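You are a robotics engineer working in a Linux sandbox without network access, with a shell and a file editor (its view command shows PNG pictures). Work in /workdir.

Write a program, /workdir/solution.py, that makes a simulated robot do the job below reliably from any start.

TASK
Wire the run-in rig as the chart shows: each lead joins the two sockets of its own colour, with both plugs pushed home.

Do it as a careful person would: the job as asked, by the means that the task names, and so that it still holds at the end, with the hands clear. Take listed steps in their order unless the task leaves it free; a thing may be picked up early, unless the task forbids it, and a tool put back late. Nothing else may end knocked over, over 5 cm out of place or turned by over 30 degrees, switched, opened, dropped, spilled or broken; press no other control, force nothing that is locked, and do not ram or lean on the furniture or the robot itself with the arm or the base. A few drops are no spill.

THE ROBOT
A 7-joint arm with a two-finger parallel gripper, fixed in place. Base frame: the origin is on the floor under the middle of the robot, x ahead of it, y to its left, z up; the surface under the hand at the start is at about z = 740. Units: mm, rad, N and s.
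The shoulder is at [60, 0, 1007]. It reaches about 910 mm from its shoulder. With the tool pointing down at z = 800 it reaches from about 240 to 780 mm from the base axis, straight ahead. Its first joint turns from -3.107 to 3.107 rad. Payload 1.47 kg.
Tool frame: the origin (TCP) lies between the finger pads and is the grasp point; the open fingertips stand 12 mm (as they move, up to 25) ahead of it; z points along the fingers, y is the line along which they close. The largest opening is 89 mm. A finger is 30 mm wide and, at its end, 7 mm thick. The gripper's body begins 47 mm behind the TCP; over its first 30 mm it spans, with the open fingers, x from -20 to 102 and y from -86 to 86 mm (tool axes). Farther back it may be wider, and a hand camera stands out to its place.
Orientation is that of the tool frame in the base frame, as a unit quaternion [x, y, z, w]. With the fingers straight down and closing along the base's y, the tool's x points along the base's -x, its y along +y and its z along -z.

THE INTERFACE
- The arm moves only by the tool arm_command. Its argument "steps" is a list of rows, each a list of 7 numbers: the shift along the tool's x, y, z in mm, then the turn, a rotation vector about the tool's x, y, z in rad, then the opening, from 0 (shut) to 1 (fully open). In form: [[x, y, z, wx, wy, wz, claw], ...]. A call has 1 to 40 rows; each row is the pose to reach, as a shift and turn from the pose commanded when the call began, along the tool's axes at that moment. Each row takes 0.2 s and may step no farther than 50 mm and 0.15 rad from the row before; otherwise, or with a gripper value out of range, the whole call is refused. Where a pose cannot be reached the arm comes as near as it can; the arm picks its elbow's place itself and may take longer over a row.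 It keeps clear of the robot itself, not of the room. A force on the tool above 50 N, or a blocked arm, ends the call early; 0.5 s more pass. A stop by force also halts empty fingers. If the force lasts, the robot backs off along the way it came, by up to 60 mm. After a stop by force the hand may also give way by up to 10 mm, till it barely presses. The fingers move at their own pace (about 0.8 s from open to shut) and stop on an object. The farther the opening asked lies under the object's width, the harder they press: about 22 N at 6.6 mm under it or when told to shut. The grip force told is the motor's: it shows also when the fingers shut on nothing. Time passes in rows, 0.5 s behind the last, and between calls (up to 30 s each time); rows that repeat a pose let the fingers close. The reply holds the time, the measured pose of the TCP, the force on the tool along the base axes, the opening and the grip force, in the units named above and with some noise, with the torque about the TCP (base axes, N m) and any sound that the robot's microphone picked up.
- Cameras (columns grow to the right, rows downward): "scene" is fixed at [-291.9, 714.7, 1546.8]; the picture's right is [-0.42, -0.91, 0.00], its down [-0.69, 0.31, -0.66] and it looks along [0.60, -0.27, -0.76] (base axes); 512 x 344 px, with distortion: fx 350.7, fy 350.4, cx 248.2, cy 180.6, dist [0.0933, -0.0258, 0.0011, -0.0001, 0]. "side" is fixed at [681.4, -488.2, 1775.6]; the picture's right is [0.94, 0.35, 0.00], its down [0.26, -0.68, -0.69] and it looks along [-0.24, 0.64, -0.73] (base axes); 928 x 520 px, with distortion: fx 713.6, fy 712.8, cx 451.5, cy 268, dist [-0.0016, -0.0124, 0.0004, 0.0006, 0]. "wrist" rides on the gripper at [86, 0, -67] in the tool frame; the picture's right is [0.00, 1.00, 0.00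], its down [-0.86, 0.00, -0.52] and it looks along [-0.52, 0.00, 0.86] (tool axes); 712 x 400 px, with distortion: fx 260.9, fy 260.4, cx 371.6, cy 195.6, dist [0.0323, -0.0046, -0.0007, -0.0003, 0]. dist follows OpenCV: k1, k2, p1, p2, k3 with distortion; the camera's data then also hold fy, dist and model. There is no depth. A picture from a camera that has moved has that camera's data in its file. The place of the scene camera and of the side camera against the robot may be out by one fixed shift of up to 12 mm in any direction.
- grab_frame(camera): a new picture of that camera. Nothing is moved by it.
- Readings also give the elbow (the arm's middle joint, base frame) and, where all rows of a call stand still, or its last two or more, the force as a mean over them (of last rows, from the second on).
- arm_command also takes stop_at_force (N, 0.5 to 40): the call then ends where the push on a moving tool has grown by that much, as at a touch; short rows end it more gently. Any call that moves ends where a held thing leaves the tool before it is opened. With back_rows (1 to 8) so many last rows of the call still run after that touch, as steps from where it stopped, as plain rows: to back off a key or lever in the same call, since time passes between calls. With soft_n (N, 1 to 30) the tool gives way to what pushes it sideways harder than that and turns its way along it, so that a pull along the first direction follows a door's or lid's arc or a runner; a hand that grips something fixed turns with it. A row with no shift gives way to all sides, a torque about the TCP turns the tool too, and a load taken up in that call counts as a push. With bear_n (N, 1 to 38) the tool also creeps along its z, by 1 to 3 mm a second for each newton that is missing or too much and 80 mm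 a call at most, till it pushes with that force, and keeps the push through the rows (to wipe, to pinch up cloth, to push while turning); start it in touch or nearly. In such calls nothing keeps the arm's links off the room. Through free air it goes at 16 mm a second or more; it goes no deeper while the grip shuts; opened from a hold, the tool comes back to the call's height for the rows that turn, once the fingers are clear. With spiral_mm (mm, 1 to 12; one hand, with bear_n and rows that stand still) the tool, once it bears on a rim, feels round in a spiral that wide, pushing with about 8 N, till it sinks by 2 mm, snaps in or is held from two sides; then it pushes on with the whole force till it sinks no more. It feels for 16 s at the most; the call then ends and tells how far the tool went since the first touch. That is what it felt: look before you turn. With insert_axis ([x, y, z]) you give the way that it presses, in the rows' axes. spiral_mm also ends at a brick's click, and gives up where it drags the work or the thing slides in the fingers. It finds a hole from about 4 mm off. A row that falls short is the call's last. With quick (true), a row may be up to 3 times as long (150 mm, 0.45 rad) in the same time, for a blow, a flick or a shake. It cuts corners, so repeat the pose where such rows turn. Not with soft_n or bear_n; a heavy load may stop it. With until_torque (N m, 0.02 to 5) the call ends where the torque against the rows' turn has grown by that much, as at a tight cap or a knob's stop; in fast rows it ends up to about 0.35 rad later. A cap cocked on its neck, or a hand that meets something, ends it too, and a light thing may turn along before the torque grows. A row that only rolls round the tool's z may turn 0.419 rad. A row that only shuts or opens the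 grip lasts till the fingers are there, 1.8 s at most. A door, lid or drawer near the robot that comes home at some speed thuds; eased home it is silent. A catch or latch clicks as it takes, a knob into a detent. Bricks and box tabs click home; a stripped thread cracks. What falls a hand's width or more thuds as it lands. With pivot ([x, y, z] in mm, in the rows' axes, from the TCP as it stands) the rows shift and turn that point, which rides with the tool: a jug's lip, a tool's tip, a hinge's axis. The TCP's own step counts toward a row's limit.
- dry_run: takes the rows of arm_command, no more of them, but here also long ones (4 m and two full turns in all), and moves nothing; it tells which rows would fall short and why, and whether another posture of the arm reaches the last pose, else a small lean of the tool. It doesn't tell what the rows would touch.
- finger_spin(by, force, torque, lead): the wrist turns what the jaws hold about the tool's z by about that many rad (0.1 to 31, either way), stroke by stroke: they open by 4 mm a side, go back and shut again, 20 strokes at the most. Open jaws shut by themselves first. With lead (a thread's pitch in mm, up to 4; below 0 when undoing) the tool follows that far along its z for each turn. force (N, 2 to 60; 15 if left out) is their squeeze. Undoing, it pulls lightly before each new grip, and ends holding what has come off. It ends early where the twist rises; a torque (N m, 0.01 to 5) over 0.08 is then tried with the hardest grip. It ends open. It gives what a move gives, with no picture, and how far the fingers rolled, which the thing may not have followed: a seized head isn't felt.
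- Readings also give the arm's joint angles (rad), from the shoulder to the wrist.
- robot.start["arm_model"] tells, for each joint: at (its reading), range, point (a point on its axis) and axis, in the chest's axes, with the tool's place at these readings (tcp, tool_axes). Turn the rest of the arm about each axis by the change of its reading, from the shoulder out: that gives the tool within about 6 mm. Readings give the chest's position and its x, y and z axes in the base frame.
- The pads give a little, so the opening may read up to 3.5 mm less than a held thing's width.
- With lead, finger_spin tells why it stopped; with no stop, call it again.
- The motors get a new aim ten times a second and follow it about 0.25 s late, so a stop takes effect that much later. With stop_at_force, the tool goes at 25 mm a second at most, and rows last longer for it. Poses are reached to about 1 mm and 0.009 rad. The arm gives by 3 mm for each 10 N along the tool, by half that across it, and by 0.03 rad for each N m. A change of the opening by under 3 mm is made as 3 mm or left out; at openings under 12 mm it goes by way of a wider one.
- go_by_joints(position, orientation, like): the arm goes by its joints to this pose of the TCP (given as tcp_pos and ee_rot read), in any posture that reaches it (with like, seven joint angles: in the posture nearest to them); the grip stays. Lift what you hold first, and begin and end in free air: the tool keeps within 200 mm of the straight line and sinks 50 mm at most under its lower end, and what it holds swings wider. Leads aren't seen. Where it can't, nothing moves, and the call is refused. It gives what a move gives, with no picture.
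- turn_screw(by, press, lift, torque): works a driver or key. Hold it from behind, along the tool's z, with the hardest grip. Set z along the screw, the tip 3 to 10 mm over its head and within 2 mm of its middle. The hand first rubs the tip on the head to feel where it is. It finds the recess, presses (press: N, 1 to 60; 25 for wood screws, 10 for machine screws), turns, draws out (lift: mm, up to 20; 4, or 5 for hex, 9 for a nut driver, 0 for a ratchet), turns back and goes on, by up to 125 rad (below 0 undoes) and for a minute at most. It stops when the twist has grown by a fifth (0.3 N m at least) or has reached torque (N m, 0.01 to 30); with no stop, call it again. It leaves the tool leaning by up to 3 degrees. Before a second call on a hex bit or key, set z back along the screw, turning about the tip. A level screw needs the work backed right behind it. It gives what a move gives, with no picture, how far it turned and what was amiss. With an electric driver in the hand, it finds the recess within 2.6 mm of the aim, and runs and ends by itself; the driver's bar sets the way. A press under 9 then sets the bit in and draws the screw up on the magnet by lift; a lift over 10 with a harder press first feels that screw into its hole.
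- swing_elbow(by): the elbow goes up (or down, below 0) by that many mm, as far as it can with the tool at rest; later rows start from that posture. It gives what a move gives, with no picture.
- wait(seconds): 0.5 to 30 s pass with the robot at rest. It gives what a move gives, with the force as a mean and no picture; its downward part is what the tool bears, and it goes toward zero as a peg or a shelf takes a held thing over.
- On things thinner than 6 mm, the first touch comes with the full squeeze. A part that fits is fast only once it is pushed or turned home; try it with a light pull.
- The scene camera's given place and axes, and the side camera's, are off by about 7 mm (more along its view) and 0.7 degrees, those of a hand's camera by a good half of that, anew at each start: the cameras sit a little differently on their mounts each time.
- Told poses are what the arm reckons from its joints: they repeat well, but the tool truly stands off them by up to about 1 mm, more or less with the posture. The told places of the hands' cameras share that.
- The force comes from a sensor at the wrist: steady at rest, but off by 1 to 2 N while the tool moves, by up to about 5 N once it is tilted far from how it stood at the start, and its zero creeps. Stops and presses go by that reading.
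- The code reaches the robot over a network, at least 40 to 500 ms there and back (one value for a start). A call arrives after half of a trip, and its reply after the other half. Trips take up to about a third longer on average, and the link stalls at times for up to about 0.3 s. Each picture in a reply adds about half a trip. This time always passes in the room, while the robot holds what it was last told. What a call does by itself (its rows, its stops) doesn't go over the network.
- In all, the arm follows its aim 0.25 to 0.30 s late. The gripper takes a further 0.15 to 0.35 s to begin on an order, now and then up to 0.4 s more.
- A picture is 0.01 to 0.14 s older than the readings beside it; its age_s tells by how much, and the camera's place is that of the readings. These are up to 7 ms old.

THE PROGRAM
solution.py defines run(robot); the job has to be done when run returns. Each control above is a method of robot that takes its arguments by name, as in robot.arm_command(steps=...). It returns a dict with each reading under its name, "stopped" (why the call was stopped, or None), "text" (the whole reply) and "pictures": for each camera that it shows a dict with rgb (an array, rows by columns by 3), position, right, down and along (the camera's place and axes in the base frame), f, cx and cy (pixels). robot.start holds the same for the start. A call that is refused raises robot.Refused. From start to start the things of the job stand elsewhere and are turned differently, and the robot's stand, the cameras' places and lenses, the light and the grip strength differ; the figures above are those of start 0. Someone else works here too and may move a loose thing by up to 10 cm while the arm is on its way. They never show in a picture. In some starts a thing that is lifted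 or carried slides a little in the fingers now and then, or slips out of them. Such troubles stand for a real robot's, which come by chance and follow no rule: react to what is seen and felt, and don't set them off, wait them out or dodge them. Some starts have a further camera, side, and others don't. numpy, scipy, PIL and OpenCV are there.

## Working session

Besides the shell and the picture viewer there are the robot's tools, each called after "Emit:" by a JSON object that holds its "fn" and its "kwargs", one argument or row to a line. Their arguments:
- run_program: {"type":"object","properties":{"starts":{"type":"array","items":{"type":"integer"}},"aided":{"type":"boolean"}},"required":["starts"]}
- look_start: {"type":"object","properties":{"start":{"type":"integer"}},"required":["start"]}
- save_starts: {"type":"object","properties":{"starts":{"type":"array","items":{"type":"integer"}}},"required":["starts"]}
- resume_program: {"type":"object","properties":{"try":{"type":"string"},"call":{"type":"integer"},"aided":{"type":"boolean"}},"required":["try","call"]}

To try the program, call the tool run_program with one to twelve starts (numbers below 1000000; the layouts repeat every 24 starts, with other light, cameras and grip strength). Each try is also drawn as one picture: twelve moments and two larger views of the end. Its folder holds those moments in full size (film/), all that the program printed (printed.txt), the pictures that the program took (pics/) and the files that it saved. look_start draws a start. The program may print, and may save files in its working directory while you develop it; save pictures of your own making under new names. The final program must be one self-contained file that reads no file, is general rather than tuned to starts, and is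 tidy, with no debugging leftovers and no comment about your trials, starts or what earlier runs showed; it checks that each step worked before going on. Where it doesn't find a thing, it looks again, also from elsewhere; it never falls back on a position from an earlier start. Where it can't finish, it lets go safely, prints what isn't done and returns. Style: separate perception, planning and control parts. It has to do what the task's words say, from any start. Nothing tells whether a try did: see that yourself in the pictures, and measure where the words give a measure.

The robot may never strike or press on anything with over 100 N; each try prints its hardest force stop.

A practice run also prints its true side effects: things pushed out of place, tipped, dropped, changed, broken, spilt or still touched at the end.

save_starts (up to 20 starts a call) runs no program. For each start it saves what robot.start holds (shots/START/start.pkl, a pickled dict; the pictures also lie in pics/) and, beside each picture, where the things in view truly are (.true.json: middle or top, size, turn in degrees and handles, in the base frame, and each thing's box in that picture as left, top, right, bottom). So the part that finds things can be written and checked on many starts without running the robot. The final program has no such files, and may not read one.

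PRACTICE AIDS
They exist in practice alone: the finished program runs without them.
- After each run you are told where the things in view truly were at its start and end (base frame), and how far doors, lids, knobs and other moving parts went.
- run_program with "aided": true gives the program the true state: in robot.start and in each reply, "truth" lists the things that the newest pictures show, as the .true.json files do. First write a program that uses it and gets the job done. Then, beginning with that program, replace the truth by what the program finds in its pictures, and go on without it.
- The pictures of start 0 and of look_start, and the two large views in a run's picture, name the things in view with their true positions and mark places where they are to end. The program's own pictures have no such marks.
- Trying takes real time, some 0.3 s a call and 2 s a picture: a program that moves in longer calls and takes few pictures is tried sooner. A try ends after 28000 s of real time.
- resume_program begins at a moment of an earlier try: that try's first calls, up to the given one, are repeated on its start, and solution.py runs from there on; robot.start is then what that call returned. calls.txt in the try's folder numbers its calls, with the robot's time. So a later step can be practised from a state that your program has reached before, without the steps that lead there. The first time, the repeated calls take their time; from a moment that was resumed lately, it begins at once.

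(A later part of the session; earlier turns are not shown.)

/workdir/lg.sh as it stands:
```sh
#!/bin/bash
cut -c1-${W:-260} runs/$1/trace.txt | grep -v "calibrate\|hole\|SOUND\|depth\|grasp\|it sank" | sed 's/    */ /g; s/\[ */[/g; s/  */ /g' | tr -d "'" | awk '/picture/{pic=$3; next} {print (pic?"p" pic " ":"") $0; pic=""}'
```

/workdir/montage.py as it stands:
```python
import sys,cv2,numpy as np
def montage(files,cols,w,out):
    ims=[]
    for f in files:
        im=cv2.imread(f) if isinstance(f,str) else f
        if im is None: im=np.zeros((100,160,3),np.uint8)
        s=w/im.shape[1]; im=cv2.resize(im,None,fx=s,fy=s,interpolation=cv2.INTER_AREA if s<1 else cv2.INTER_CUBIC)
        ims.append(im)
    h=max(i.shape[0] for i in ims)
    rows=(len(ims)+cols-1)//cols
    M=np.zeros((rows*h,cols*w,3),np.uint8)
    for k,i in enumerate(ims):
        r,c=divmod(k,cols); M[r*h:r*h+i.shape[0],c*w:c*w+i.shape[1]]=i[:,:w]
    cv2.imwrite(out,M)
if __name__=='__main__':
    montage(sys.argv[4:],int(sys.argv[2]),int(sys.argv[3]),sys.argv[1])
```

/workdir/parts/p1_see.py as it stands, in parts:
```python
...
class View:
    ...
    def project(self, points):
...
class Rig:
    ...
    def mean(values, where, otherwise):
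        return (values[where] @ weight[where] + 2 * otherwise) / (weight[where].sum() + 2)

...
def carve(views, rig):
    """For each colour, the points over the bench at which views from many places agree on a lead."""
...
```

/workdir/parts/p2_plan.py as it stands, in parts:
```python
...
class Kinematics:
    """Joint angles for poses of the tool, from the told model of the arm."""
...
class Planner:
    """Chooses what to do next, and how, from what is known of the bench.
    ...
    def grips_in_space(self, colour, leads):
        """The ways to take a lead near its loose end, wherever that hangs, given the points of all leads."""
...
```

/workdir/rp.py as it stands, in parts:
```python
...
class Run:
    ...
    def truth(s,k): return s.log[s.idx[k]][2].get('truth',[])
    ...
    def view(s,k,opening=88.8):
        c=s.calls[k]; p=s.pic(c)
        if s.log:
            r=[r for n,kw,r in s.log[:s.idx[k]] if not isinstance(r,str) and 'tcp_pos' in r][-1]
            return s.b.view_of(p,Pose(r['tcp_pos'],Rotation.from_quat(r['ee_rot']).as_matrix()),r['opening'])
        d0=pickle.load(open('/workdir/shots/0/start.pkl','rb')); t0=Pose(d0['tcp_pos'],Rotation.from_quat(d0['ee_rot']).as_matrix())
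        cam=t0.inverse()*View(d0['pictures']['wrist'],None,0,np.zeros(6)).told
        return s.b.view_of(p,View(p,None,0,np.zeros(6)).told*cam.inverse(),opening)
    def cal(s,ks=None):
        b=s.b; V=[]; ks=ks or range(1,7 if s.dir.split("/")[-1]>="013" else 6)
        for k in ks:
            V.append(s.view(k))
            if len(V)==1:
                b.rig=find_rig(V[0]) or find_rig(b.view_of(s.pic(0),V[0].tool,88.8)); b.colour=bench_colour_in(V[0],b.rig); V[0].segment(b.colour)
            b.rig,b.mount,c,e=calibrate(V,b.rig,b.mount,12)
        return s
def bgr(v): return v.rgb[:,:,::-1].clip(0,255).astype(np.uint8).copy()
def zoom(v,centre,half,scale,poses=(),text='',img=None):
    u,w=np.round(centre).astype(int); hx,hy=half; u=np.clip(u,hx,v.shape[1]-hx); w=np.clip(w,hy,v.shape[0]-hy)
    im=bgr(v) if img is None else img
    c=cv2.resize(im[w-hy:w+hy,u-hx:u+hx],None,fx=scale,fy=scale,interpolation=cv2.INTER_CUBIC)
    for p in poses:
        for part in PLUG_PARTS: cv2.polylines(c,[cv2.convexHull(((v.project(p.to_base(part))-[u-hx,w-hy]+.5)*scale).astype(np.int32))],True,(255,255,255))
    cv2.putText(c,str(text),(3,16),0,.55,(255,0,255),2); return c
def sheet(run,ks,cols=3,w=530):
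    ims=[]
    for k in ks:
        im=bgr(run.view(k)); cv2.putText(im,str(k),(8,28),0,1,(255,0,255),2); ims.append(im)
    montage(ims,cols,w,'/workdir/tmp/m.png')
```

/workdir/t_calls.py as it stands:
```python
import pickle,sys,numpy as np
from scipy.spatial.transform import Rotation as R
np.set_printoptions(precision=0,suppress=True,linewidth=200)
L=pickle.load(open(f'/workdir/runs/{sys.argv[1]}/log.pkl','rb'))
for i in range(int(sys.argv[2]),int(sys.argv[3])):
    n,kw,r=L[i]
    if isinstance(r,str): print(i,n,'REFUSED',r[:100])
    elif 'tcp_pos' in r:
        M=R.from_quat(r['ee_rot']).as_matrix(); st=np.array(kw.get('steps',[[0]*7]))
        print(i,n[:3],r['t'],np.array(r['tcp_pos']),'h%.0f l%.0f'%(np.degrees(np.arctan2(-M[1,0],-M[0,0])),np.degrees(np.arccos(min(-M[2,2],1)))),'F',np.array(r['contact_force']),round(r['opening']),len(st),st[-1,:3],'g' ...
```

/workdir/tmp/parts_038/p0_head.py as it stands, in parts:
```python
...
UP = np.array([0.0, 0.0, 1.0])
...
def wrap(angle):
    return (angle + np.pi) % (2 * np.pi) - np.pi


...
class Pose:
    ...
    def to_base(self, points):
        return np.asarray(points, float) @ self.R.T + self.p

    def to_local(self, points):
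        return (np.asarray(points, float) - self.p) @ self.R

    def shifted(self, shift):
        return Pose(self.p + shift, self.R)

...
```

```bash
cd /workdir; W=200 ./lg.sh 039_start510 | grep -v "loose ;\|search blue True\|MOVE None\|by joints\|SHORT\|search green True" | head -130
```

```text
 998.0 search blue False
 998.0 TUG blue {red: 1650, black: 175, yellow: 2063, green: 2367, blue: 2107} [([-122.9 -184.6 51.9] h-115, False, np.float64(3.4), np.float64(0.5)), ([-122.9 -184.6 51.9] h65, True
p14 1048.0 TUG blue {red: 1736, black: 162, yellow: 1801, green: 1888, blue: 1836} [([-109.1 -169.6 36.8] h-95, False, np.float64(8.2), np.float64(4.0)), ([-109.1 -169.6 36.8] h85, True,
1048.0 pick (cord, set 26, 30.0, 0.8, lean 0, STAGE, , 4.0 8.2 8.2, [0. -1.9])
1072.7 shut 0.0 False force 22.7
1077.5 SETBACK missed a blue plug
p20 1120.8 loose *blu [-96.8 -203.7 7.1] h-33 0.60 ; kept 0
1120.8 MOVE (blue, [-96.8 -203.7 7.1] h-33, 0.60, 6) []
1120.8 pick (body, set 8, 26.0, 5.3, lean 0, direct, , 5.6 5.6 5.7, [-0.5 3. ])
1129.6 SETBACK a blue plug is not where it was seen
1160.0 search blue False
1160.0 TUG blue {red: 1662, black: 149, yellow: 1880, green: 2132, blue: 2221} [([-113.3 -155.8 40.7] h-82, False, np.float64(4.4), np.float64(2.0)), ([-113.3 -155.8 40.7] h-82, Fals
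p30 1211.5 TUG blue {red: 1558, black: 339, yellow: 1746, green: 1802, blue: 1864} [([-111.2 -173. 18.5] h-60, False, np.float64(7.0), np.float64(5.1)), ([-111.3 -173.4 17.8] h-60, Fals
1211.5 pick (cord, set 26, 30.0, 0.8, lean 0, STAGE, , 5.1 7.0 7.0, [0. -2.5])
1236.3 shut 0.0 False force 23.1
1241.8 SETBACK missed a blue plug
p36 1283.2 loose *blu [-94.2 -208. 6.8] h-27 0.46 ; kept 0
1283.2 MOVE (blue, [-94.2 -208. 6.8] h-27, 0.46, 6) []
1283.2 pick (body, set 8, 26.0, 5.3, lean 0, direct, , 11.5 11.5 11.5, [-0.3 3. ])
1291.7 SETBACK a blue plug is not where it was seen
1321.5 search blue False
1321.5 TUG blue {red: 1677, black: 143, yellow: 2099, green: 2463, blue: 2401} [([-114.6 -180.4 14.4] h-39, False, np.float64(8.2), np.float64(6.1)), ([-114.6 -181.7 12.8] h-38, Fals
p46 1372.1 TUG blue {red: 1536, black: 345, yellow: 1725, green: 1810, blue: 1848} [([-113.9 -180.6 14.2] h-47, False, np.float64(7.3), np.float64(5.1)), ([-114.2 -181.5 12.9] h-44, Fals
1372.1 pick (cord, set 29, 30.0, 0.8, lean 0, STAGE, , 5.1 7.3 7.3, [0. -2.7])
1398.2 shut 0.0 False force 21.6
1403.8 SETBACK missed a blue plug
p52 1444.8 loose *blu [-91.4 -213. 6.7] h-16 0.32 ; kept 0
1444.8 MOVE (blue, [-91.4 -213. 6.7] h-16, 0.32, 6) []
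1444.8 pick (body, set 8, 26.0, 5.3, lean 0, direct, , 12.2 12.2 12.2, [0. 3.])
1453.3 SETBACK a blue plug is not where it was seen
1483.8 search blue False
1483.8 TUG blue {red: 1678, black: 220, yellow: 2017, green: 2749, blue: 2753} [([-51.2 -219.6 51.3] h-125, False, np.float64(9.3), np.float64(0.0)), ([-50.7 -219. 51.9] h-122, Fa
p62 1534.3 TUG blue {red: 1537, black: 377, yellow: 1816, green: 1884, blue: 1956} [([-89.2 -231.5 9.7] h95, False, np.float64(12.2), np.float64(6.5)), ([-88.1 -232.2 10.8] h98, False
1534.3 pick (cord, set 27, 30.0, 0.8, lean 0, STAGE, , 6.5 12.2 12.2, [0. 1.])
1550.0 STOP call 309 force [0.0, 0.3, 1.9] 30.4
1558.5 shut 0.0 False force 22.9
1564.1 SETBACK missed a blue plug
p67 1591.8 loose *blu [-81.8 -201.5 6.9] h-28 0.48 ; kept 0
1591.8 MOVE (blue, [-81.8 -201.5 6.9] h-28, 0.48, 6) []
1591.8 pick (body, set 15, 21.0, 5.3, lean 0, direct, , 10.2 11.5 11.6, [-0.4 3. ])
1597.7 SETBACK a blue plug is not where it was seen
1635.6 search blue False
1635.6 TUG blue {red: 1645, black: 273, yellow: 1975, green: 2240, blue: 2301} [([-107.5 -195. 44. ] h-142, False, np.float64(7.7), np.float64(2.7)), ([-107.5 -195. 44. ] h38, True
p78 1686.6 TUG blue {red: 1677, black: 188, yellow: 1891, green: 1876, blue: 1866} [([-88.7 -228.1 0. ] h86, False, np.float64(13.0), np.float64(8.0)), ([-87.4 -229.6 0. ] h89, False
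1686.6 pick (cord, set 28, 30.0, 0.8, lean 0, STAGE, , 8.0 13.0 13.0, [0. 1.2])
1702.5 STOP call 388 force [0.2, 0.1, 1.6] 30.4
1707.6 SETBACK missed a blue plug
1773.4 search blue False
1773.4 TUG blue {red: 1634, black: 180, yellow: 1772, green: 2082, blue: 2253} [([-107.5 -195. 44. ] h-131, False, np.float64(7.7), np.float64(3.7)), ([-107.5 -195. 44. ] h49, True
p93 1824.6 TUG blue {red: 1663, black: 160, yellow: 1813, green: 1856, blue: 1874} [([-110.2 -193.2 3.1] h-18, False, np.float64(13.5), np.float64(11.0)), ([-62.1 -241.4 19.3] h170, Fa
1824.6 pick (cord, set 48, 30.0, 0.8, lean 0, STAGE, , 5.4 13.5 13.5, [0. -0.3])
1847.0 shut 2.9 True force 28.2
1847.0 set down [-120. -280. 6.5] h30
1854.6 STOP call 464 force [1.0, 2.5, -1.6] 2.9
1856.1 STOP call 465 force [0.6, 1.2, 1.3] 2.9
p94 1861.5 loose *blu [-82. -207.6 6.9] h-16 0.32 ; kept 0
1861.5 MOVE (blue, [-82. -207.6 6.9] h-16, 0.32, 6) []
1861.5 pick (body, set 15, 26.0, 5.3, lean 0, direct, , 13.6 14.5 15.0, [0. 3.])
1876.2 SETBACK a blue plug is not where it was seen
1938.3 search blue False
1938.3 TUG blue {red: 1663, black: 246, yellow: 2029, green: 2646, blue: 2817} [([-111.4 -192.4 7.1] h-16, False, np.float64(14.7), np.float64(12.2)), ([-112.2 -191.1 8.4] h-17, Fa
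p109 1989.2 TUG blue {red: 1680, black: 193, yellow: 1886, green: 1977, blue: 1971} [([-108.4 -196. 2.6] h162, False, np.float64(13.5), np.float64(11.1)), ([-108.4 -196. 2.6] h-18, Tr
1989.2 pick (cord, set 17, 30.0, 0.8, lean 0, STAGE, , 11.1 13.5 13.5, [0. -0.1])
2004.0 STOP call 540 force [-0.2, -0.2, 1.9] 29.6
2012.0 shut 13.6 True force 28.0
2012.0 set down [-200. -260. 6.5] h30
2022.2 STOP call 547 force [-0.1, 2.4, 0.0] 13.6
2035.2 STOP call 552 force [0.1, 4.6, -2.7] 24.1
p111 2045.2 loose *blu [-222.9 -225.8 7.1] h-140 0.86 ; kept 0
2045.2 MOVE (blue, [-222.9 -225.8 7.1] h-140, 0.86, 6) []
2045.2 pick (body, set 8, 26.0, 5.3, lean 0, direct, , 2.5 2.5 3.3, [0. -1.3])
p112 2058.8 loose *blu [-221.1 -227.9 7. ] h-140 0.88 ; kept 0
2058.8 pick (body, set 8, 26.0, 5.3, lean 0, direct, , 1.0 1.0 1.3, [0. -1.3])
2064.3 STOP call 566 force [-0.3, -0.6, 0.9] 26.4
p113 2069.3 loose *blu [-224. -223.6 6.9] h-141 0.79 ; kept 0
2069.3 SETBACK missed a blue plug
2069.3 MOVE (blue, [-224. -223.6 6.9] h-141, 0.79, 6) []
2069.3 pick (body, set 22, 26.0, 1.5, lean 0, direct, , 1.5 4.0 4.3, [0. -1.2])
p114 2072.3 loose *blu [-223.8 -223.5 7. ] h-141 0.73 ; kept 0
2072.3 pick (body, set 22, 26.0, 1.5, lean 0, direct, , 1.5 4.0 4.3, [0. -1.2])
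2077.4 STOP call 573 force [-1.1, 0.1, 1.9] 26.4
2085.0 shut 12.8 True force 27.6
p115 2098.0 NO PIN
2098.0 pin None None
2100.2 set down [-180. -160. 6.5] h0
2115.4 STOP call 584 force [-0.8, -0.2, 1.2] 12.8
p116 2121.2 loose *blu [-173.7 -142.8 7.6] h42 0.82 ; kept 0
2121.2 MOVE (blue, [-173.7 -142.8 7.6] h42, 0.82, 6) []
2121.2 pick (body, set 8, 26.0, 5.3, lean 0, direct, , 3.0 3.0 3.5, [0. 2.])
p117 2137.8 loose *blu [-91.9 -185.5 5.1] h120 0.55 ; kept 0
2137.8 SETBACK a blue plug is not where it was seen
p118 2148.9 loose *blu [-174.6 -143.1 7.3] h41 0.60 ; kept 0
2148.9 MOVE (blue, [-174.6 -143.1 7.3] h41, 0.60, 6) []
2148.9 pick (body, set 8, 26.0, 5.3, lean 0, direct, , 2.1 2.1 2.1, [0. 2.])
p119 2155.9 loose *blu [-91.4 -185.1 5.1] h121 0.55 ; kept 0
2155.9 SETBACK a blue plug is not where it was seen
p120 2167.4 loose *blu [-174.7 -142.7 7.4] h41 0.39 ; kept 0
2167.4 MOVE (blue, [-174.7 -142.7 7.4] h41, 0.39, 6) []
2167.4 pick (body, set 8, 26.0, 5.3, lean 0, direct, , 2.0 2.0 2.0, [0. 2.])
p121 2174.6 loose *blu [-91.3 -185.4 5.1] h121 0.56 ; kept 0
2174.6 SETBACK a blue plug is not where it was seen
2228.5 search blue False
2228.5 IN THE WAY blue [-91.3 -185.4 5.1] h121 8
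2228.5 IN THE WAY blue [-91.3 -185.4 5.1] h121 8
2252.8 shut 13.3 True force 27.9
2258.3 set down [-200. -100. 6.5] h0
2270.2 STOP call 650 force [3.7, 1.2, -0.3] 12.8
2275.6 STOP call 652 force [0.0, 0.6, 1.7] 12.8
p128 2281.3 loose *gre [-155.5 -130.9 7.7] h20 0.88 | *blu [-150.7 -141.7 7.1] h30 0.87 ; kept 0
2281.3 UNPLUGGED 8 True
p129 2290.0 loose *gre [-156.4 -131.5 6.9] h20 0.89 | *blu [-150.1 -141.7 6.7] h29 0.87 ; kept 0
2290.0 MOVE (blue, [-150.1 -141.7 6.7] h29, 0.87, 6) [gre>blu]
2290.0 pick (body, set 8, 26.0, 5.3, lean 0, direct, , 19.3 19.3 19.3, [0. 2.3])
p130 2296.7 loose *blu [-153. -143.5 7.8] h29 0.71 ; kept 1
2296.7 IN THE WAY blue [-153. -143.5 7.8] h29 5
2296.7 IN THE WAY blue [-153. -143.5 7.8] h29 5
2316.3 shut 13.3 True force 27.8
2321.8 set down [-100. 40. 6.5] h0
p131 2340.3 loose *gre [-100.2 39.9 6.6] h20 0.98 | *blu [-146. -146.1 8.9] h29 0.91 ; kept 1
2340.3 UNPLUGGED 5 True
p132 2349.7 loose *blu [-146.4 -143.2 7.3] h31 0.86 ; kept 2
2349.7 MOVE (blue, [-146.4 -143.2 7.3] h31, 0.86, 6) [gre>blu]
2349.7 pick (body, set 8, 26.0, 5.3, lean 0, direct, , 12.7 12.7 12.7, [0. 2.2])
p133 2356.7 loose *blu [-146.9 -143.2 8.2] h32 0.76 ; kept 2
2356.7 pick (body, set 8, 26.0, 5.3, lean 0, direct, , 12.5 12.5 12.5, [0. 2.2])
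2369.0 shut 12.8 True force 27.7
p134 2379.2 NO PIN
2379.2 pin None None
2381.8 set down [-200. -180. 6.5] h0
2396.4 STOP call 700 force [1.1, 1.0, 2.4] 12.8
```

View /workdir/runs/039_start510/film.png

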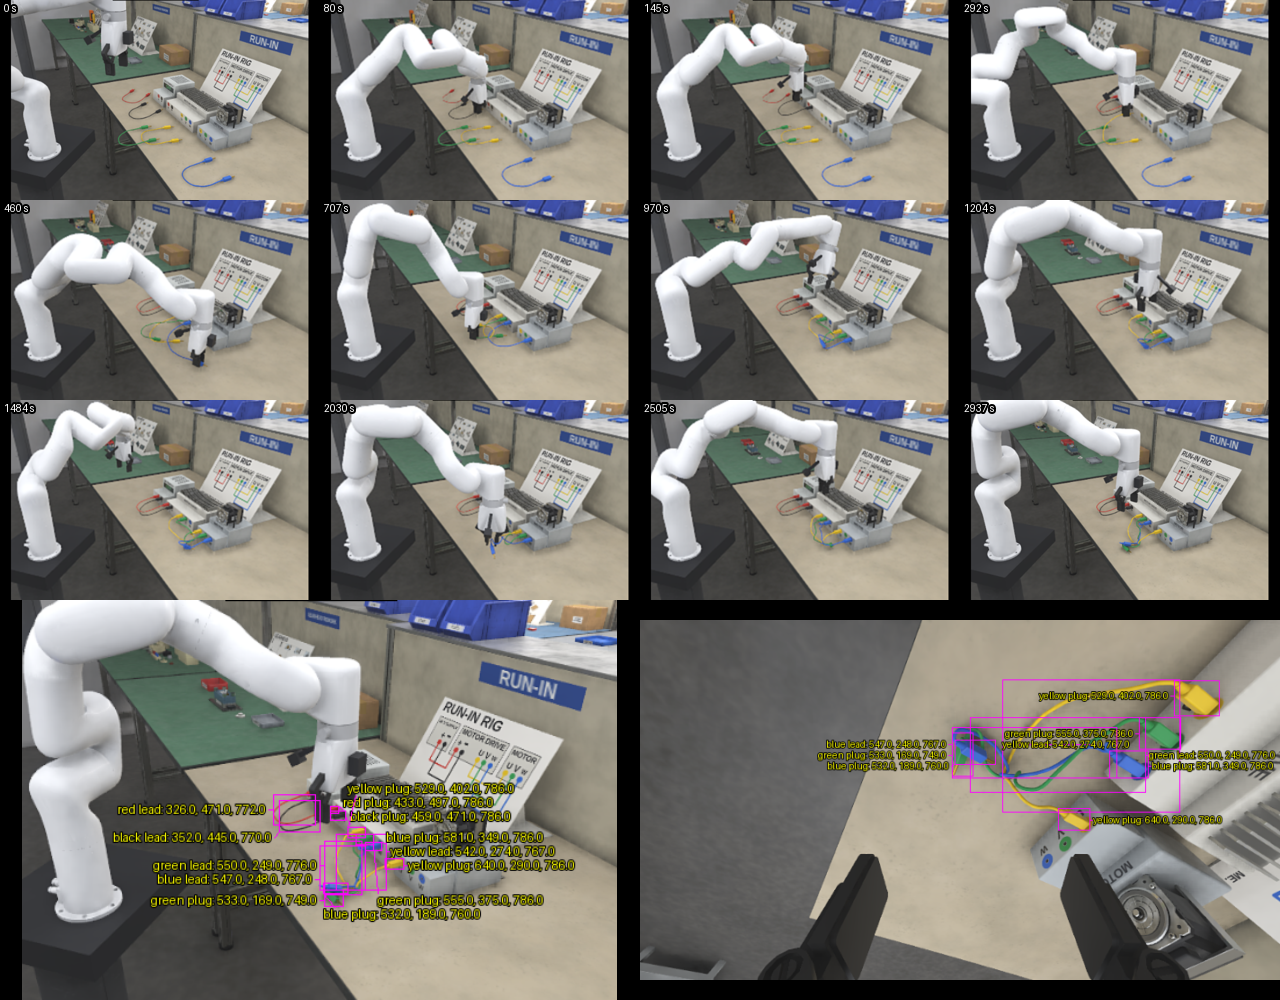

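```bash
cd /workdir && ls runs/039_start510/pics | head -8; ls runs/039_start510/pics | wc -l; cat > t_tug3.py <<'E'
import sys
from rp import *
r0=Run('038_start510').cal(); r=Run('039_start510'); r.b=r0.b; rig=r.b.rig; r.b.seated={0,1,2,3,4,5,7,8,9}
print(len(r.calls),len(r.idx),r.calls[:4])
n=len(r.idx)-1
r.calls=[None]+r.calls[-n:]
ks=list(eval(sys.argv[1])); colour='blue'
V=[r.view(k) for k in ks]; L=carve(V,rig); P=Planner(Kinematics(r0.log[0][2]),r.b)
print([rig.frame.to_local(v.camera.p).round().tolist() for v in V])
for t in r.truth(ks[-1]):
    if 'blue' in str(t): print(t)
G=P.grips_in_space(colour,L)
for g in G[:6]: print(rig.frame.to_local(g.spot.p),round(np.degrees(wrap(g.spot.heading-rig.heading))),g.backwards,round(g.cost,1),round(g.crowding,1))
C={'red':(0,0,255),'black':(0,0,0),'yellow':(0,200,255),'green':(0,160,0),'blue':(255,80,0)}
c0=rig.frame.to_local(G[0].centre); S=3; print('end',c0)
ims=[]
for a,b in ((1,0),(1,2),(0,2)):
    im=np.full((600,600,3),255,np.uint8)
    def px(p):
        o=np.array([c0[0],c0[1],60]); q=(p-o)*S
        return (int(300+q[a]),int(300-q[b]))
    for c in list(set(L)-{colour})+[colour]:
        for p in rig.frame.to_local(L[c]): cv2.circle(im,px(p),2,C[c],-1)
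    for n,g in enumerate(G[:6:2]):
        s=g.spot.shifted(16*UP); e=rig.frame.to_local(s.to_base([[-15,0,0],[15,0,0]])); cv2.line(im,px(e[0]),px(e[1]),(255,0,255),2); cv2.putText(im,str(n),px(e[1]),0,.6,(255,0,255),2)
    ims.append(im)
for v in V[-6:]+[r.view(ks[-1]+1)]:
    im=bgr(v); s=G[0].spot.shifted(16*UP); e=v.project(s.to_base([[-15,0,0],[15,0,0]])).astype(int); cv2.line(im,tuple(e[0].tolist()),tuple(e[1].tolist()),(255,0,255),1)
    ims.append(zoom(v,e.mean(0),(100,100),3,img=im))
montage(ims,4,450,'/workdir/tmp/m.png')
E
python3 t_tug3.py "range(1,15)"; grep -n "picture 1[3-6] \|shut" runs/039_start510/trace.txt | head; python3 t_calls.py 039_start510 55 76 | cut -c1-200
```

```text
1014_wrist.json
1014_wrist.png
1021_wrist.json
1021_wrist.png
1027_wrist.json
1027_wrist.png
1032_wrist.json
1032_wrist.png
358
179 178 [None, 448, 452, 456]
[[-233.0, -122.0, 255.0], [-232.0, -245.0, 255.0], [-232.0, -18.0, 256.0], [-231.0, -368.0, 256.0], [-76.0, -26.0, 256.0], [-230.0, 105.0, 256.0], [-233.0, 247.0, 256.0], [-231.0, 370.0, 256.0], [-57.0, -114.0, 235.0], [-150.0, -113.0, 236.0], [-198.0, -194.0, 236.0], [-153.0, -276.0, 235.0], [-58.0, -276.0, 235.0], [-12.0, -196.0, 235.0]]
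{'name': 'blue lead', 'centre': [612.0, 224.0, 766.0], 'corners': [[673.0, 218.0, 786.0], [616.0, 268.0, 747.0], [569.0, 218.0, 793.0], [621.0, 189.0, 761.0]], 'top_z': 795.0}
{'name': 'blue plug', 'centre': [595.0, 205.0, 763.0], 'size': [13.0, 13.0, 60.0], 'yaw': -166.0, 'tilt': 43, 'foot_top_z': [735.0, 791.0]}
{'name': 'blue plug', 'centre': [693.0, 238.0, 786.0], 'size': [13.0, 13.0, 60.0], 'yaw': -45.0, 'tilt': 90, 'foot_top_z': [779.0, 793.0]}
[-109.15 -169.6    36.78] -95 False 8.2 4.0
[-109.15 -169.6    36.78] 85 True 9.2 4.0
[ -99.22 -169.77   34.86] -139 False 11.0 7.8
[-108.89 -170.9    35.07] -94 False 11.4 7.0
[-106.75 -169.5    36.  ] -105 False 11.6 7.1
[ -99.22 -169.77   34.86] 41 True 12.0 7.8
end [-105.  -195.    17.5]
41:1041.4    picture 13 call 57
42:1048.0    picture 14 call 61
45:1072.7    shut 0.0 False force 22.7
46:1077.5    picture 15 call 75
49:1087.1    picture 16 call 79
99:1236.3    shut 0.0 False force 23.1
153:1398.2    shut 0.0 False force 21.6
208:1558.5    shut 0.0 False force 22.9
309:1847.0    shut 2.9 True force 28.2
367:2012.0    shut 13.6 True force 28.0
55 arm 1040.2 [593. 203. 952.] h165 l0 F [ 0.  0. -0.] 89 10 [-0.  0.  0.] g None J [0.3, 0.4, 0.1, 1.6, -0.0, 1.2, 0.7]  
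56 arm 1041.4 [592. 203. 906.] h165 l0 F [-0.  0.  0.] 89 3 [-0.  0. 45.] g None J [0.3, 0.4, 0.1, 1.7, -0.1, 1.0, 0.7]  
58 arm 1044.1 [593. 203. 952.] h165 l0 F [ 0.  1. -0.] 89 1 [  0.   0. -45.] g 8 J [0.3, 0.4, 0.1, 1.6, -0.0, 1.2, 0.7]  
59 arm 1046.7 [593. 202. 952.] h-135 l0 F [1. 0. 0.] 89 10 [0. 0. 0.] g None J [0.1, 0.4, 0.3, 1.6, -0.1, 1.2, -0.4]  
60 arm 1048.0 [592. 203. 906.] h-135 l0 F [0. 0. 0.] 89 3 [ 0. -0. 45.] g None J [0.1, 0.4, 0.3, 1.7, -0.1, 1.1, -0.3]  
62 arm 1055.1 [593. 203. 951.] h-135 l0 F [0. 1. 0.] 89 2 [  0.   0. -45.] g 8 J [0.1, 0.4, 0.3, 1.6, -0.1, 1.2, -0.4]  
63 arm 1058.3 [572. 218. 951.] h-50 l0 F [ 0.  0. -0.] 30 13 [ -4. -25.  -0.] g None J [-0.0, 0.3, 0.5, 1.7, -0.2, 1.2, -1.7]  
64 arm 1059.5 [571. 218. 869.] h-50 l0 F [0. 1. 0.] 30 3 [ 0. -0. 82.] g None J [-0.0, 0.4, 0.5, 1.8, -0.2, 0.9, -1.7]  
65 arm 1060.7 [572. 218. 849.] h-50 l0 F [ 0.  1. -0.] 30 2 [-0.  0. 20.] g None J [-0.0, 0.5, 0.5, 1.8, -0.3, 0.9, -1.7]  
66 arm 1063.5 [572. 218. 799.] h-50 l0 F [0. 1. 0.] 30 8 [ 0. -0. 50.] g 5 J [0.0, 0.6, 0.4, 1.9, -0.3, 0.8, -1.7]  
67 arm 1064.7 [572. 218. 799.] h-50 l0 F [0. 1. 0.] 19 1 [0. 0. 0.] g None J [-0.0, 0.6, 0.4, 1.9, -0.3, 0.8, -1.7]  
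68 arm 1066.5 [572. 218. 799.] h-50 l0 F [-0.  1.  0.] 16 1 [0. 0. 0.] g None J [-0.0, 0.6, 0.4, 1.9, -0.3, 0.8, -1.7]  
69 arm 1067.8 [572. 218. 799.] h-50 l0 F [0. 1. 0.] 12 1 [0. 0. 0.] g None J [-0.0, 0.6, 0.4, 1.9, -0.3, 0.8, -1.7]  
70 arm 1069.2 [572. 218. 799.] h-50 l0 F [0. 0. 0.] 8 1 [0. 0. 0.] g None J [-0.0, 0.6, 0.4, 1.9, -0.3, 0.8, -1.7]  
71 arm 1070.9 [572. 218. 799.] h-50 l0 F [0. 1. 0.] 5 1 [0. 0. 0.] g None J [-0.0, 0.6, 0.4, 1.9, -0.3, 0.8, -1.7]  
72 arm 1072.7 [572. 218. 799.] h-50 l0 F [0. 0. 0.] 0 4 [0. 0. 0.] g None J [-0.0, 0.6, 0.4, 1.9, -0.3, 0.8, -1.7]  
73 arm 1074.7 [572. 218. 799.] h-50 l0 F [-0.  0.  0.] 30 4 [0. 0. 0.] g None J [-0.0, 0.6, 0.4, 1.9, -0.3, 0.8, -1.7]  
74 arm 1077.5 [572. 218. 852.] h-50 l0 F [ 0.  0. -0.] 30 2 [  0.   0. -52.] g 8 J [-0.0, 0.5, 0.5, 1.8, -0.3, 0.9, -1.7]  
```

View /workdir/tmp/m.png

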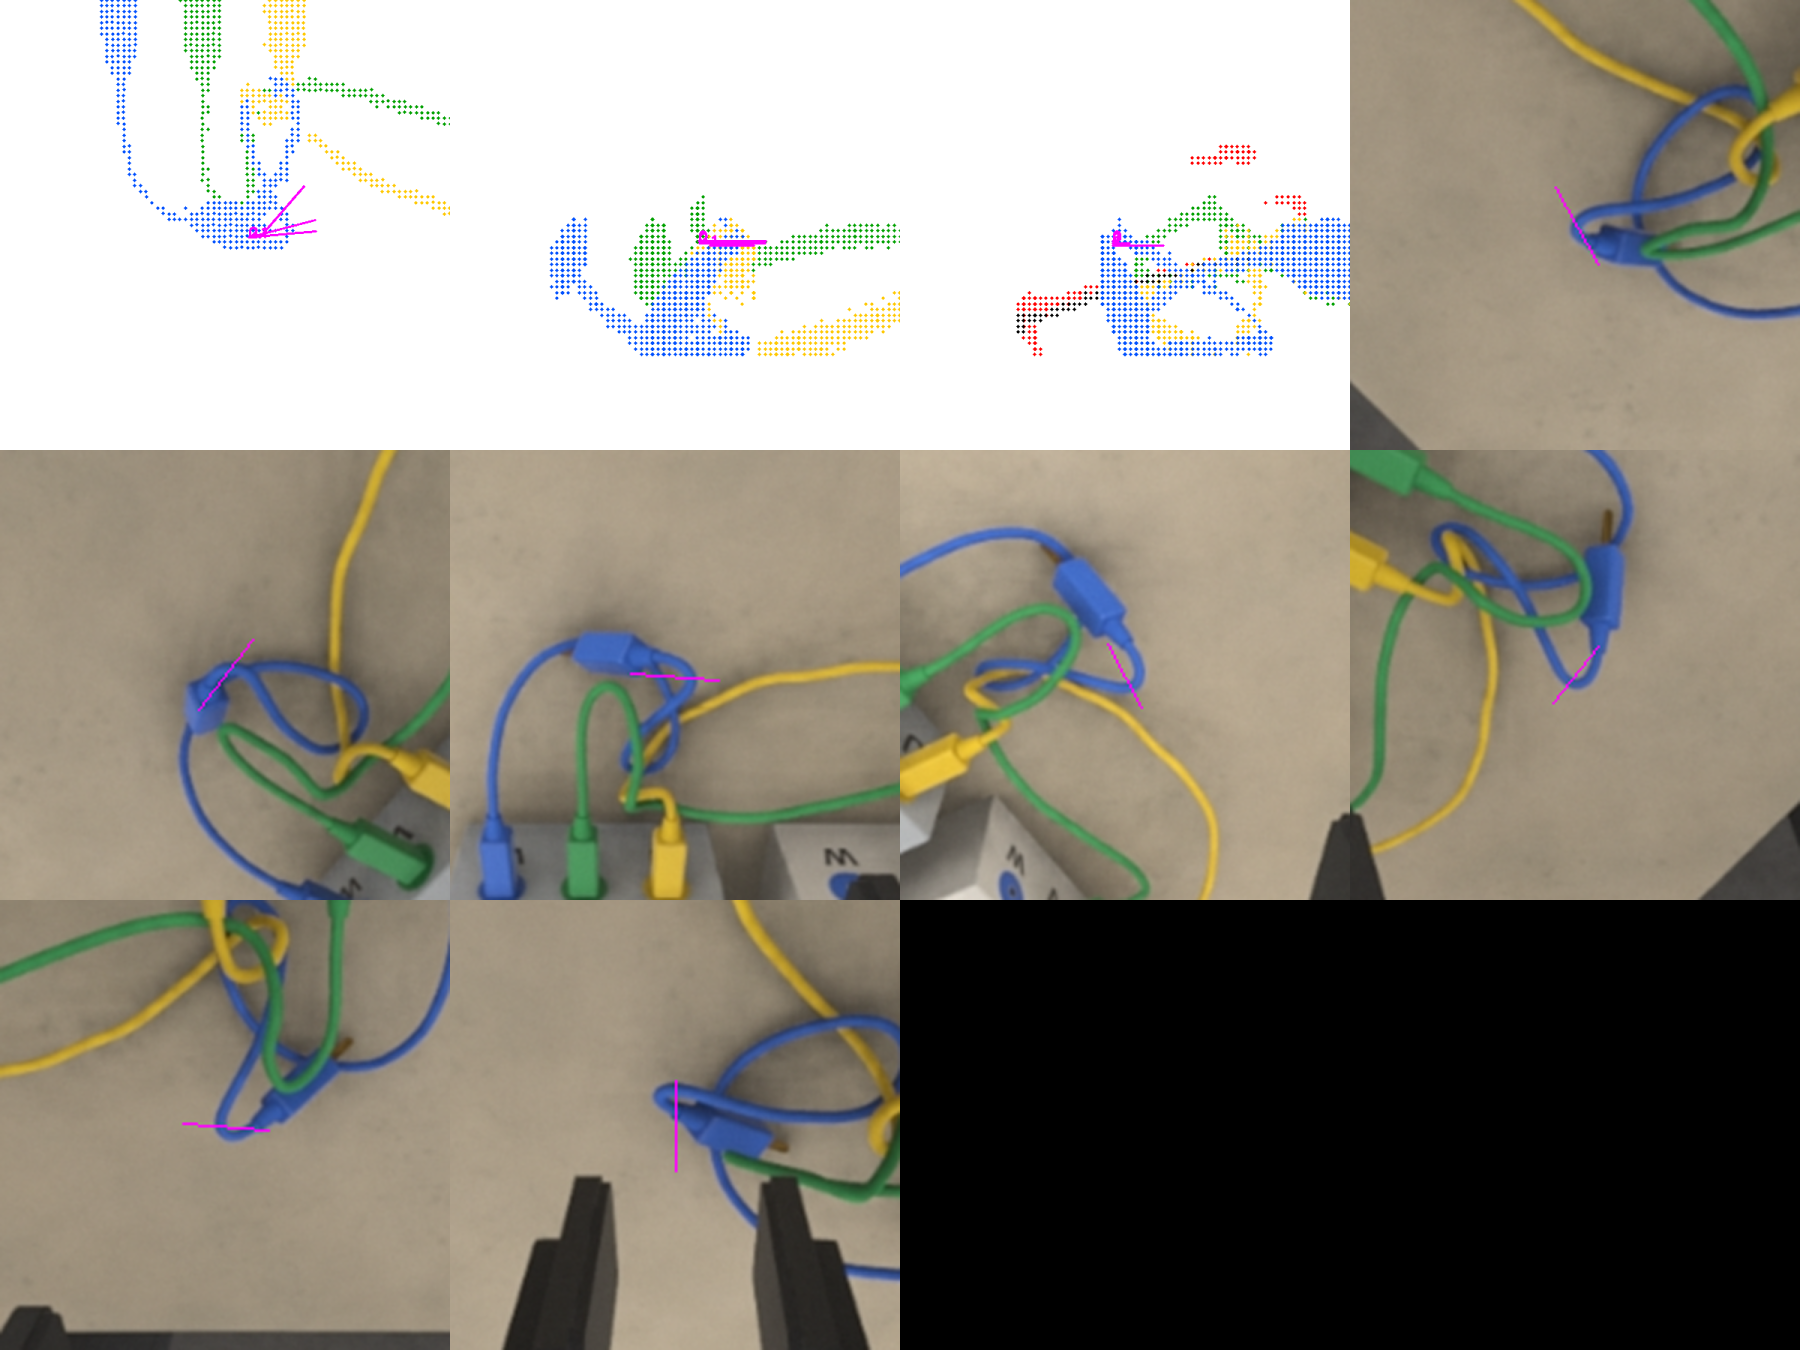

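```bash
cd /workdir && cat > t_raw2.py <<'E'
import sys,glob,cv2,os
from montage import montage
fs=sorted(glob.glob(f'runs/{sys.argv[1]}/pics/*_wrist.png'),key=lambda f:int(os.path.basename(f).split('_')[0])); ims=[]
for k in sys.argv[2].split(','):
    im=cv2.imread(fs[int(k)+int(sys.argv[5])]); cv2.putText(im,k,(8,28),0,1,(255,0,255),2); ims.append(im)
montage(ims,int(sys.argv[3]),int(sys.argv[4]),'/workdir/tmp/m.png')
E
python3 t_raw2.py 039_start510 110,111,112,114,115,116,117,129,134 3 600 1; W=160 ./lg.sh 039_start510 | grep -v "loose ;\|search blue True\|MOVE None\|by joints\|SHORT\|search green True" | sed -n 130,190p
```

```text
2396.4 STOP call 700 force [1.1, 1.0, 2.4] 12.8
p135 2402.4 loose *gre [-72.4 -197. 6.3] h113 0.89 | *blu [-192.4 -156.6 8. ] h36 0.80 ; kept 1
2402.4 MOVE (blue, [-192.4 -156.6 8. ] h36, 0.80, 6) []
2402.4 pick (body, set 8, 26.0, 5.3, lean 0, direct, , 1.8 1.8 1.8, [0. 2.1])
p136 2413.1 loose *blu [-193.3 -157.3 8.1] h35 0.81 ; kept 2
2413.1 pick (body, set 8, 26.0, 5.3, lean 0, direct, , 1.2 1.2 1.2, [0. 2.1])
2424.9 shut 17.7 True force 28.2
p137 2437.1 pin [4.5 -0. -2.2] pitch -6.4
p138 2449.5 loose *gre [-71. -201.1 8.8] h76 0.82 ; kept 1
2449.5 gap 6 -0.3
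2449.5 MOVE (green, [-100.2 39.9 6.6] h20, 0.98, 5) []
2449.5 pick (body, set 8, 26.0, 1.5, lean 0, direct, , 0.0 0.0 0.0, [0. 2.8])
p139 2459.8 loose *gre [-96.8 26.1 6.6] h13 0.99 ; kept 1
2459.8 pick (body, set 8, 26.0, 1.5, lean 0, direct, , 0.5 0.5 0.5, [0. 2.9])
2474.2 shut 12.8 True force 27.7
p140 2483.4 pin [0.1 -0. 0.6] pitch 0.8
p141 2496.0 loose *gre [-68. -204.7 8.1] h70 0.80 ; kept 0
2496.0 gap 5 -0.5
p142 2508.1 loose *gre [-66. -203.3 6.6] h77 0.81 ; kept 0
p143 2514.1 loose *gre [-65.7 -196.7 6.9] h76 0.68 ; kept 0
2514.1 MOVE (green, [-65.7 -196.7 6.9] h76, 0.68, 8) []
2514.1 pick (body, set 8, 26.0, 5.3, lean 0, direct, , 11.5 11.5 11.5, [0. 1.4])
p144 2521.4 loose *gre [-68.9 -196.8 6.8] h58 0.56 ; kept 0
2521.4 pick (body, set 8, 21.0, 5.3, lean 0, direct, , 17.5 17.9 18.4, [0. 1.7])
p145 2524.0 loose *gre [-69.4 -198.6 7.4] h62 0.52 ; kept 0
2524.0 IN THE WAY green [-69.4 -198.6 7.4] h62 9
2524.0 IN THE WAY green [-69.4 -198.6 7.4] h62 9
2544.4 shut 13.3 True force 28.1
2549.9 set down [-200. -140. 6.5] h0
2567.4 STOP call 773 force [-0.7, 0.4, 2.3] 12.8
p146 2572.7 loose *gre [-169.6 -167.6 6.6] h-75 0.95 ; kept 0
2572.7 UNPLUGGED 9 True
p147 2582.1 loose *gre [-170.4 -167.5 6.4] h-75 0.92 | *blu [-163.9 -153.9 6.8] h-5 0.63 ; kept 0
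2582.1 MOVE (green, [-170.4 -167.5 6.4] h-75, 0.92, 8) [blu>gre]
2582.1 pick (body, set 8, 26.0, 5.3, lean 0, STAGE, , 19.8 19.8 23.8, [0. -2.2])
2595.7 SETBACK a green plug is not where it was seen
p149 2612.2 loose *gre [-170.5 -164.7 6.8] h-74 0.67 ; kept 1
2612.2 MOVE (green, [-170.5 -164.7 6.8] h-74, 0.67, 8) [blu>gre]
2612.2 pick (end, set 5, 26.0, 5.3, lean 0, STAGE, , 13.7 18.7 19.2, [0. -2.3])
2625.9 SETBACK a green plug is not where it was seen
p151 2635.7 loose *blu [-163.6 -163.6 6.8] h3 0.31 ; kept 0
p152 2643.3 loose *blu [-174.9 -164.2 7.7] h1 0.33 ; kept 0
p153 2658.9 loose *gre [-170. -163. 7.1] h-74 0.47 ; kept 1
2658.9 MOVE (green, [-170. -163. 7.1] h-74, 0.47, 8) [blu>gre]
2658.9 pick (end, set 5, 26.0, 5.3, lean 0, STAGE, , 13.8 18.8 19.3, [0. -2.3])
2674.4 SETBACK a green plug is not where it was seen
2704.7 search green False
2704.7 MOVE (blue, [-174.9 -164.2 7.7] h1, 0.33, 9) [blu>gre]
2704.7 pick (body, set 8, 26.0, 5.3, lean 0, direct, , 2.5 2.5 3.0, [0. 2.7])
2718.3 SETBACK a blue plug is not where it was seen
2718.3 search green False
2718.3 TUG green {red: 1936, black: 237, yellow: 1471, green: 1245, blue: 1910} [([-97.1 -156.5 54.1] h-139, False, np.float64(3.9), np.float64(0
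p164 2776.3 TUG green {red: 1724, black: 128, yellow: 1573, green: 1240, blue: 2036} [([-99.3 -158. 51.4] h-149, False, np.float64(3.6), np.float64(0
2776.3 pick (cord, set 72, 30.0, 0.8, lean 0, STAGE, , 0.0 3.6 3.6, [0. -0.9])
2800.0 shut 2.9 True force 28.2
2800.0 set down [-140. -220. 6.5] h-30
2808.7 STOP call 880 force [-0.4, 2.8, -1.2] 2.9
2811.7 STOP call 881 force [0.4, 0.6, 1.3] 2.9
p167 2842.9 loose *blu [-158.1 -154.9 6.9] h-18 0.41 ; kept 0
2842.9 MOVE (blue, [-158.1 -154.9 6.9] h-18, 0.41, 9) [blu>gre]
2842.9 pick (body, set 8, 26.0, 5.3, lean 0, direct, , 5.0 5.0 5.0, [-0.1 3. ])
```

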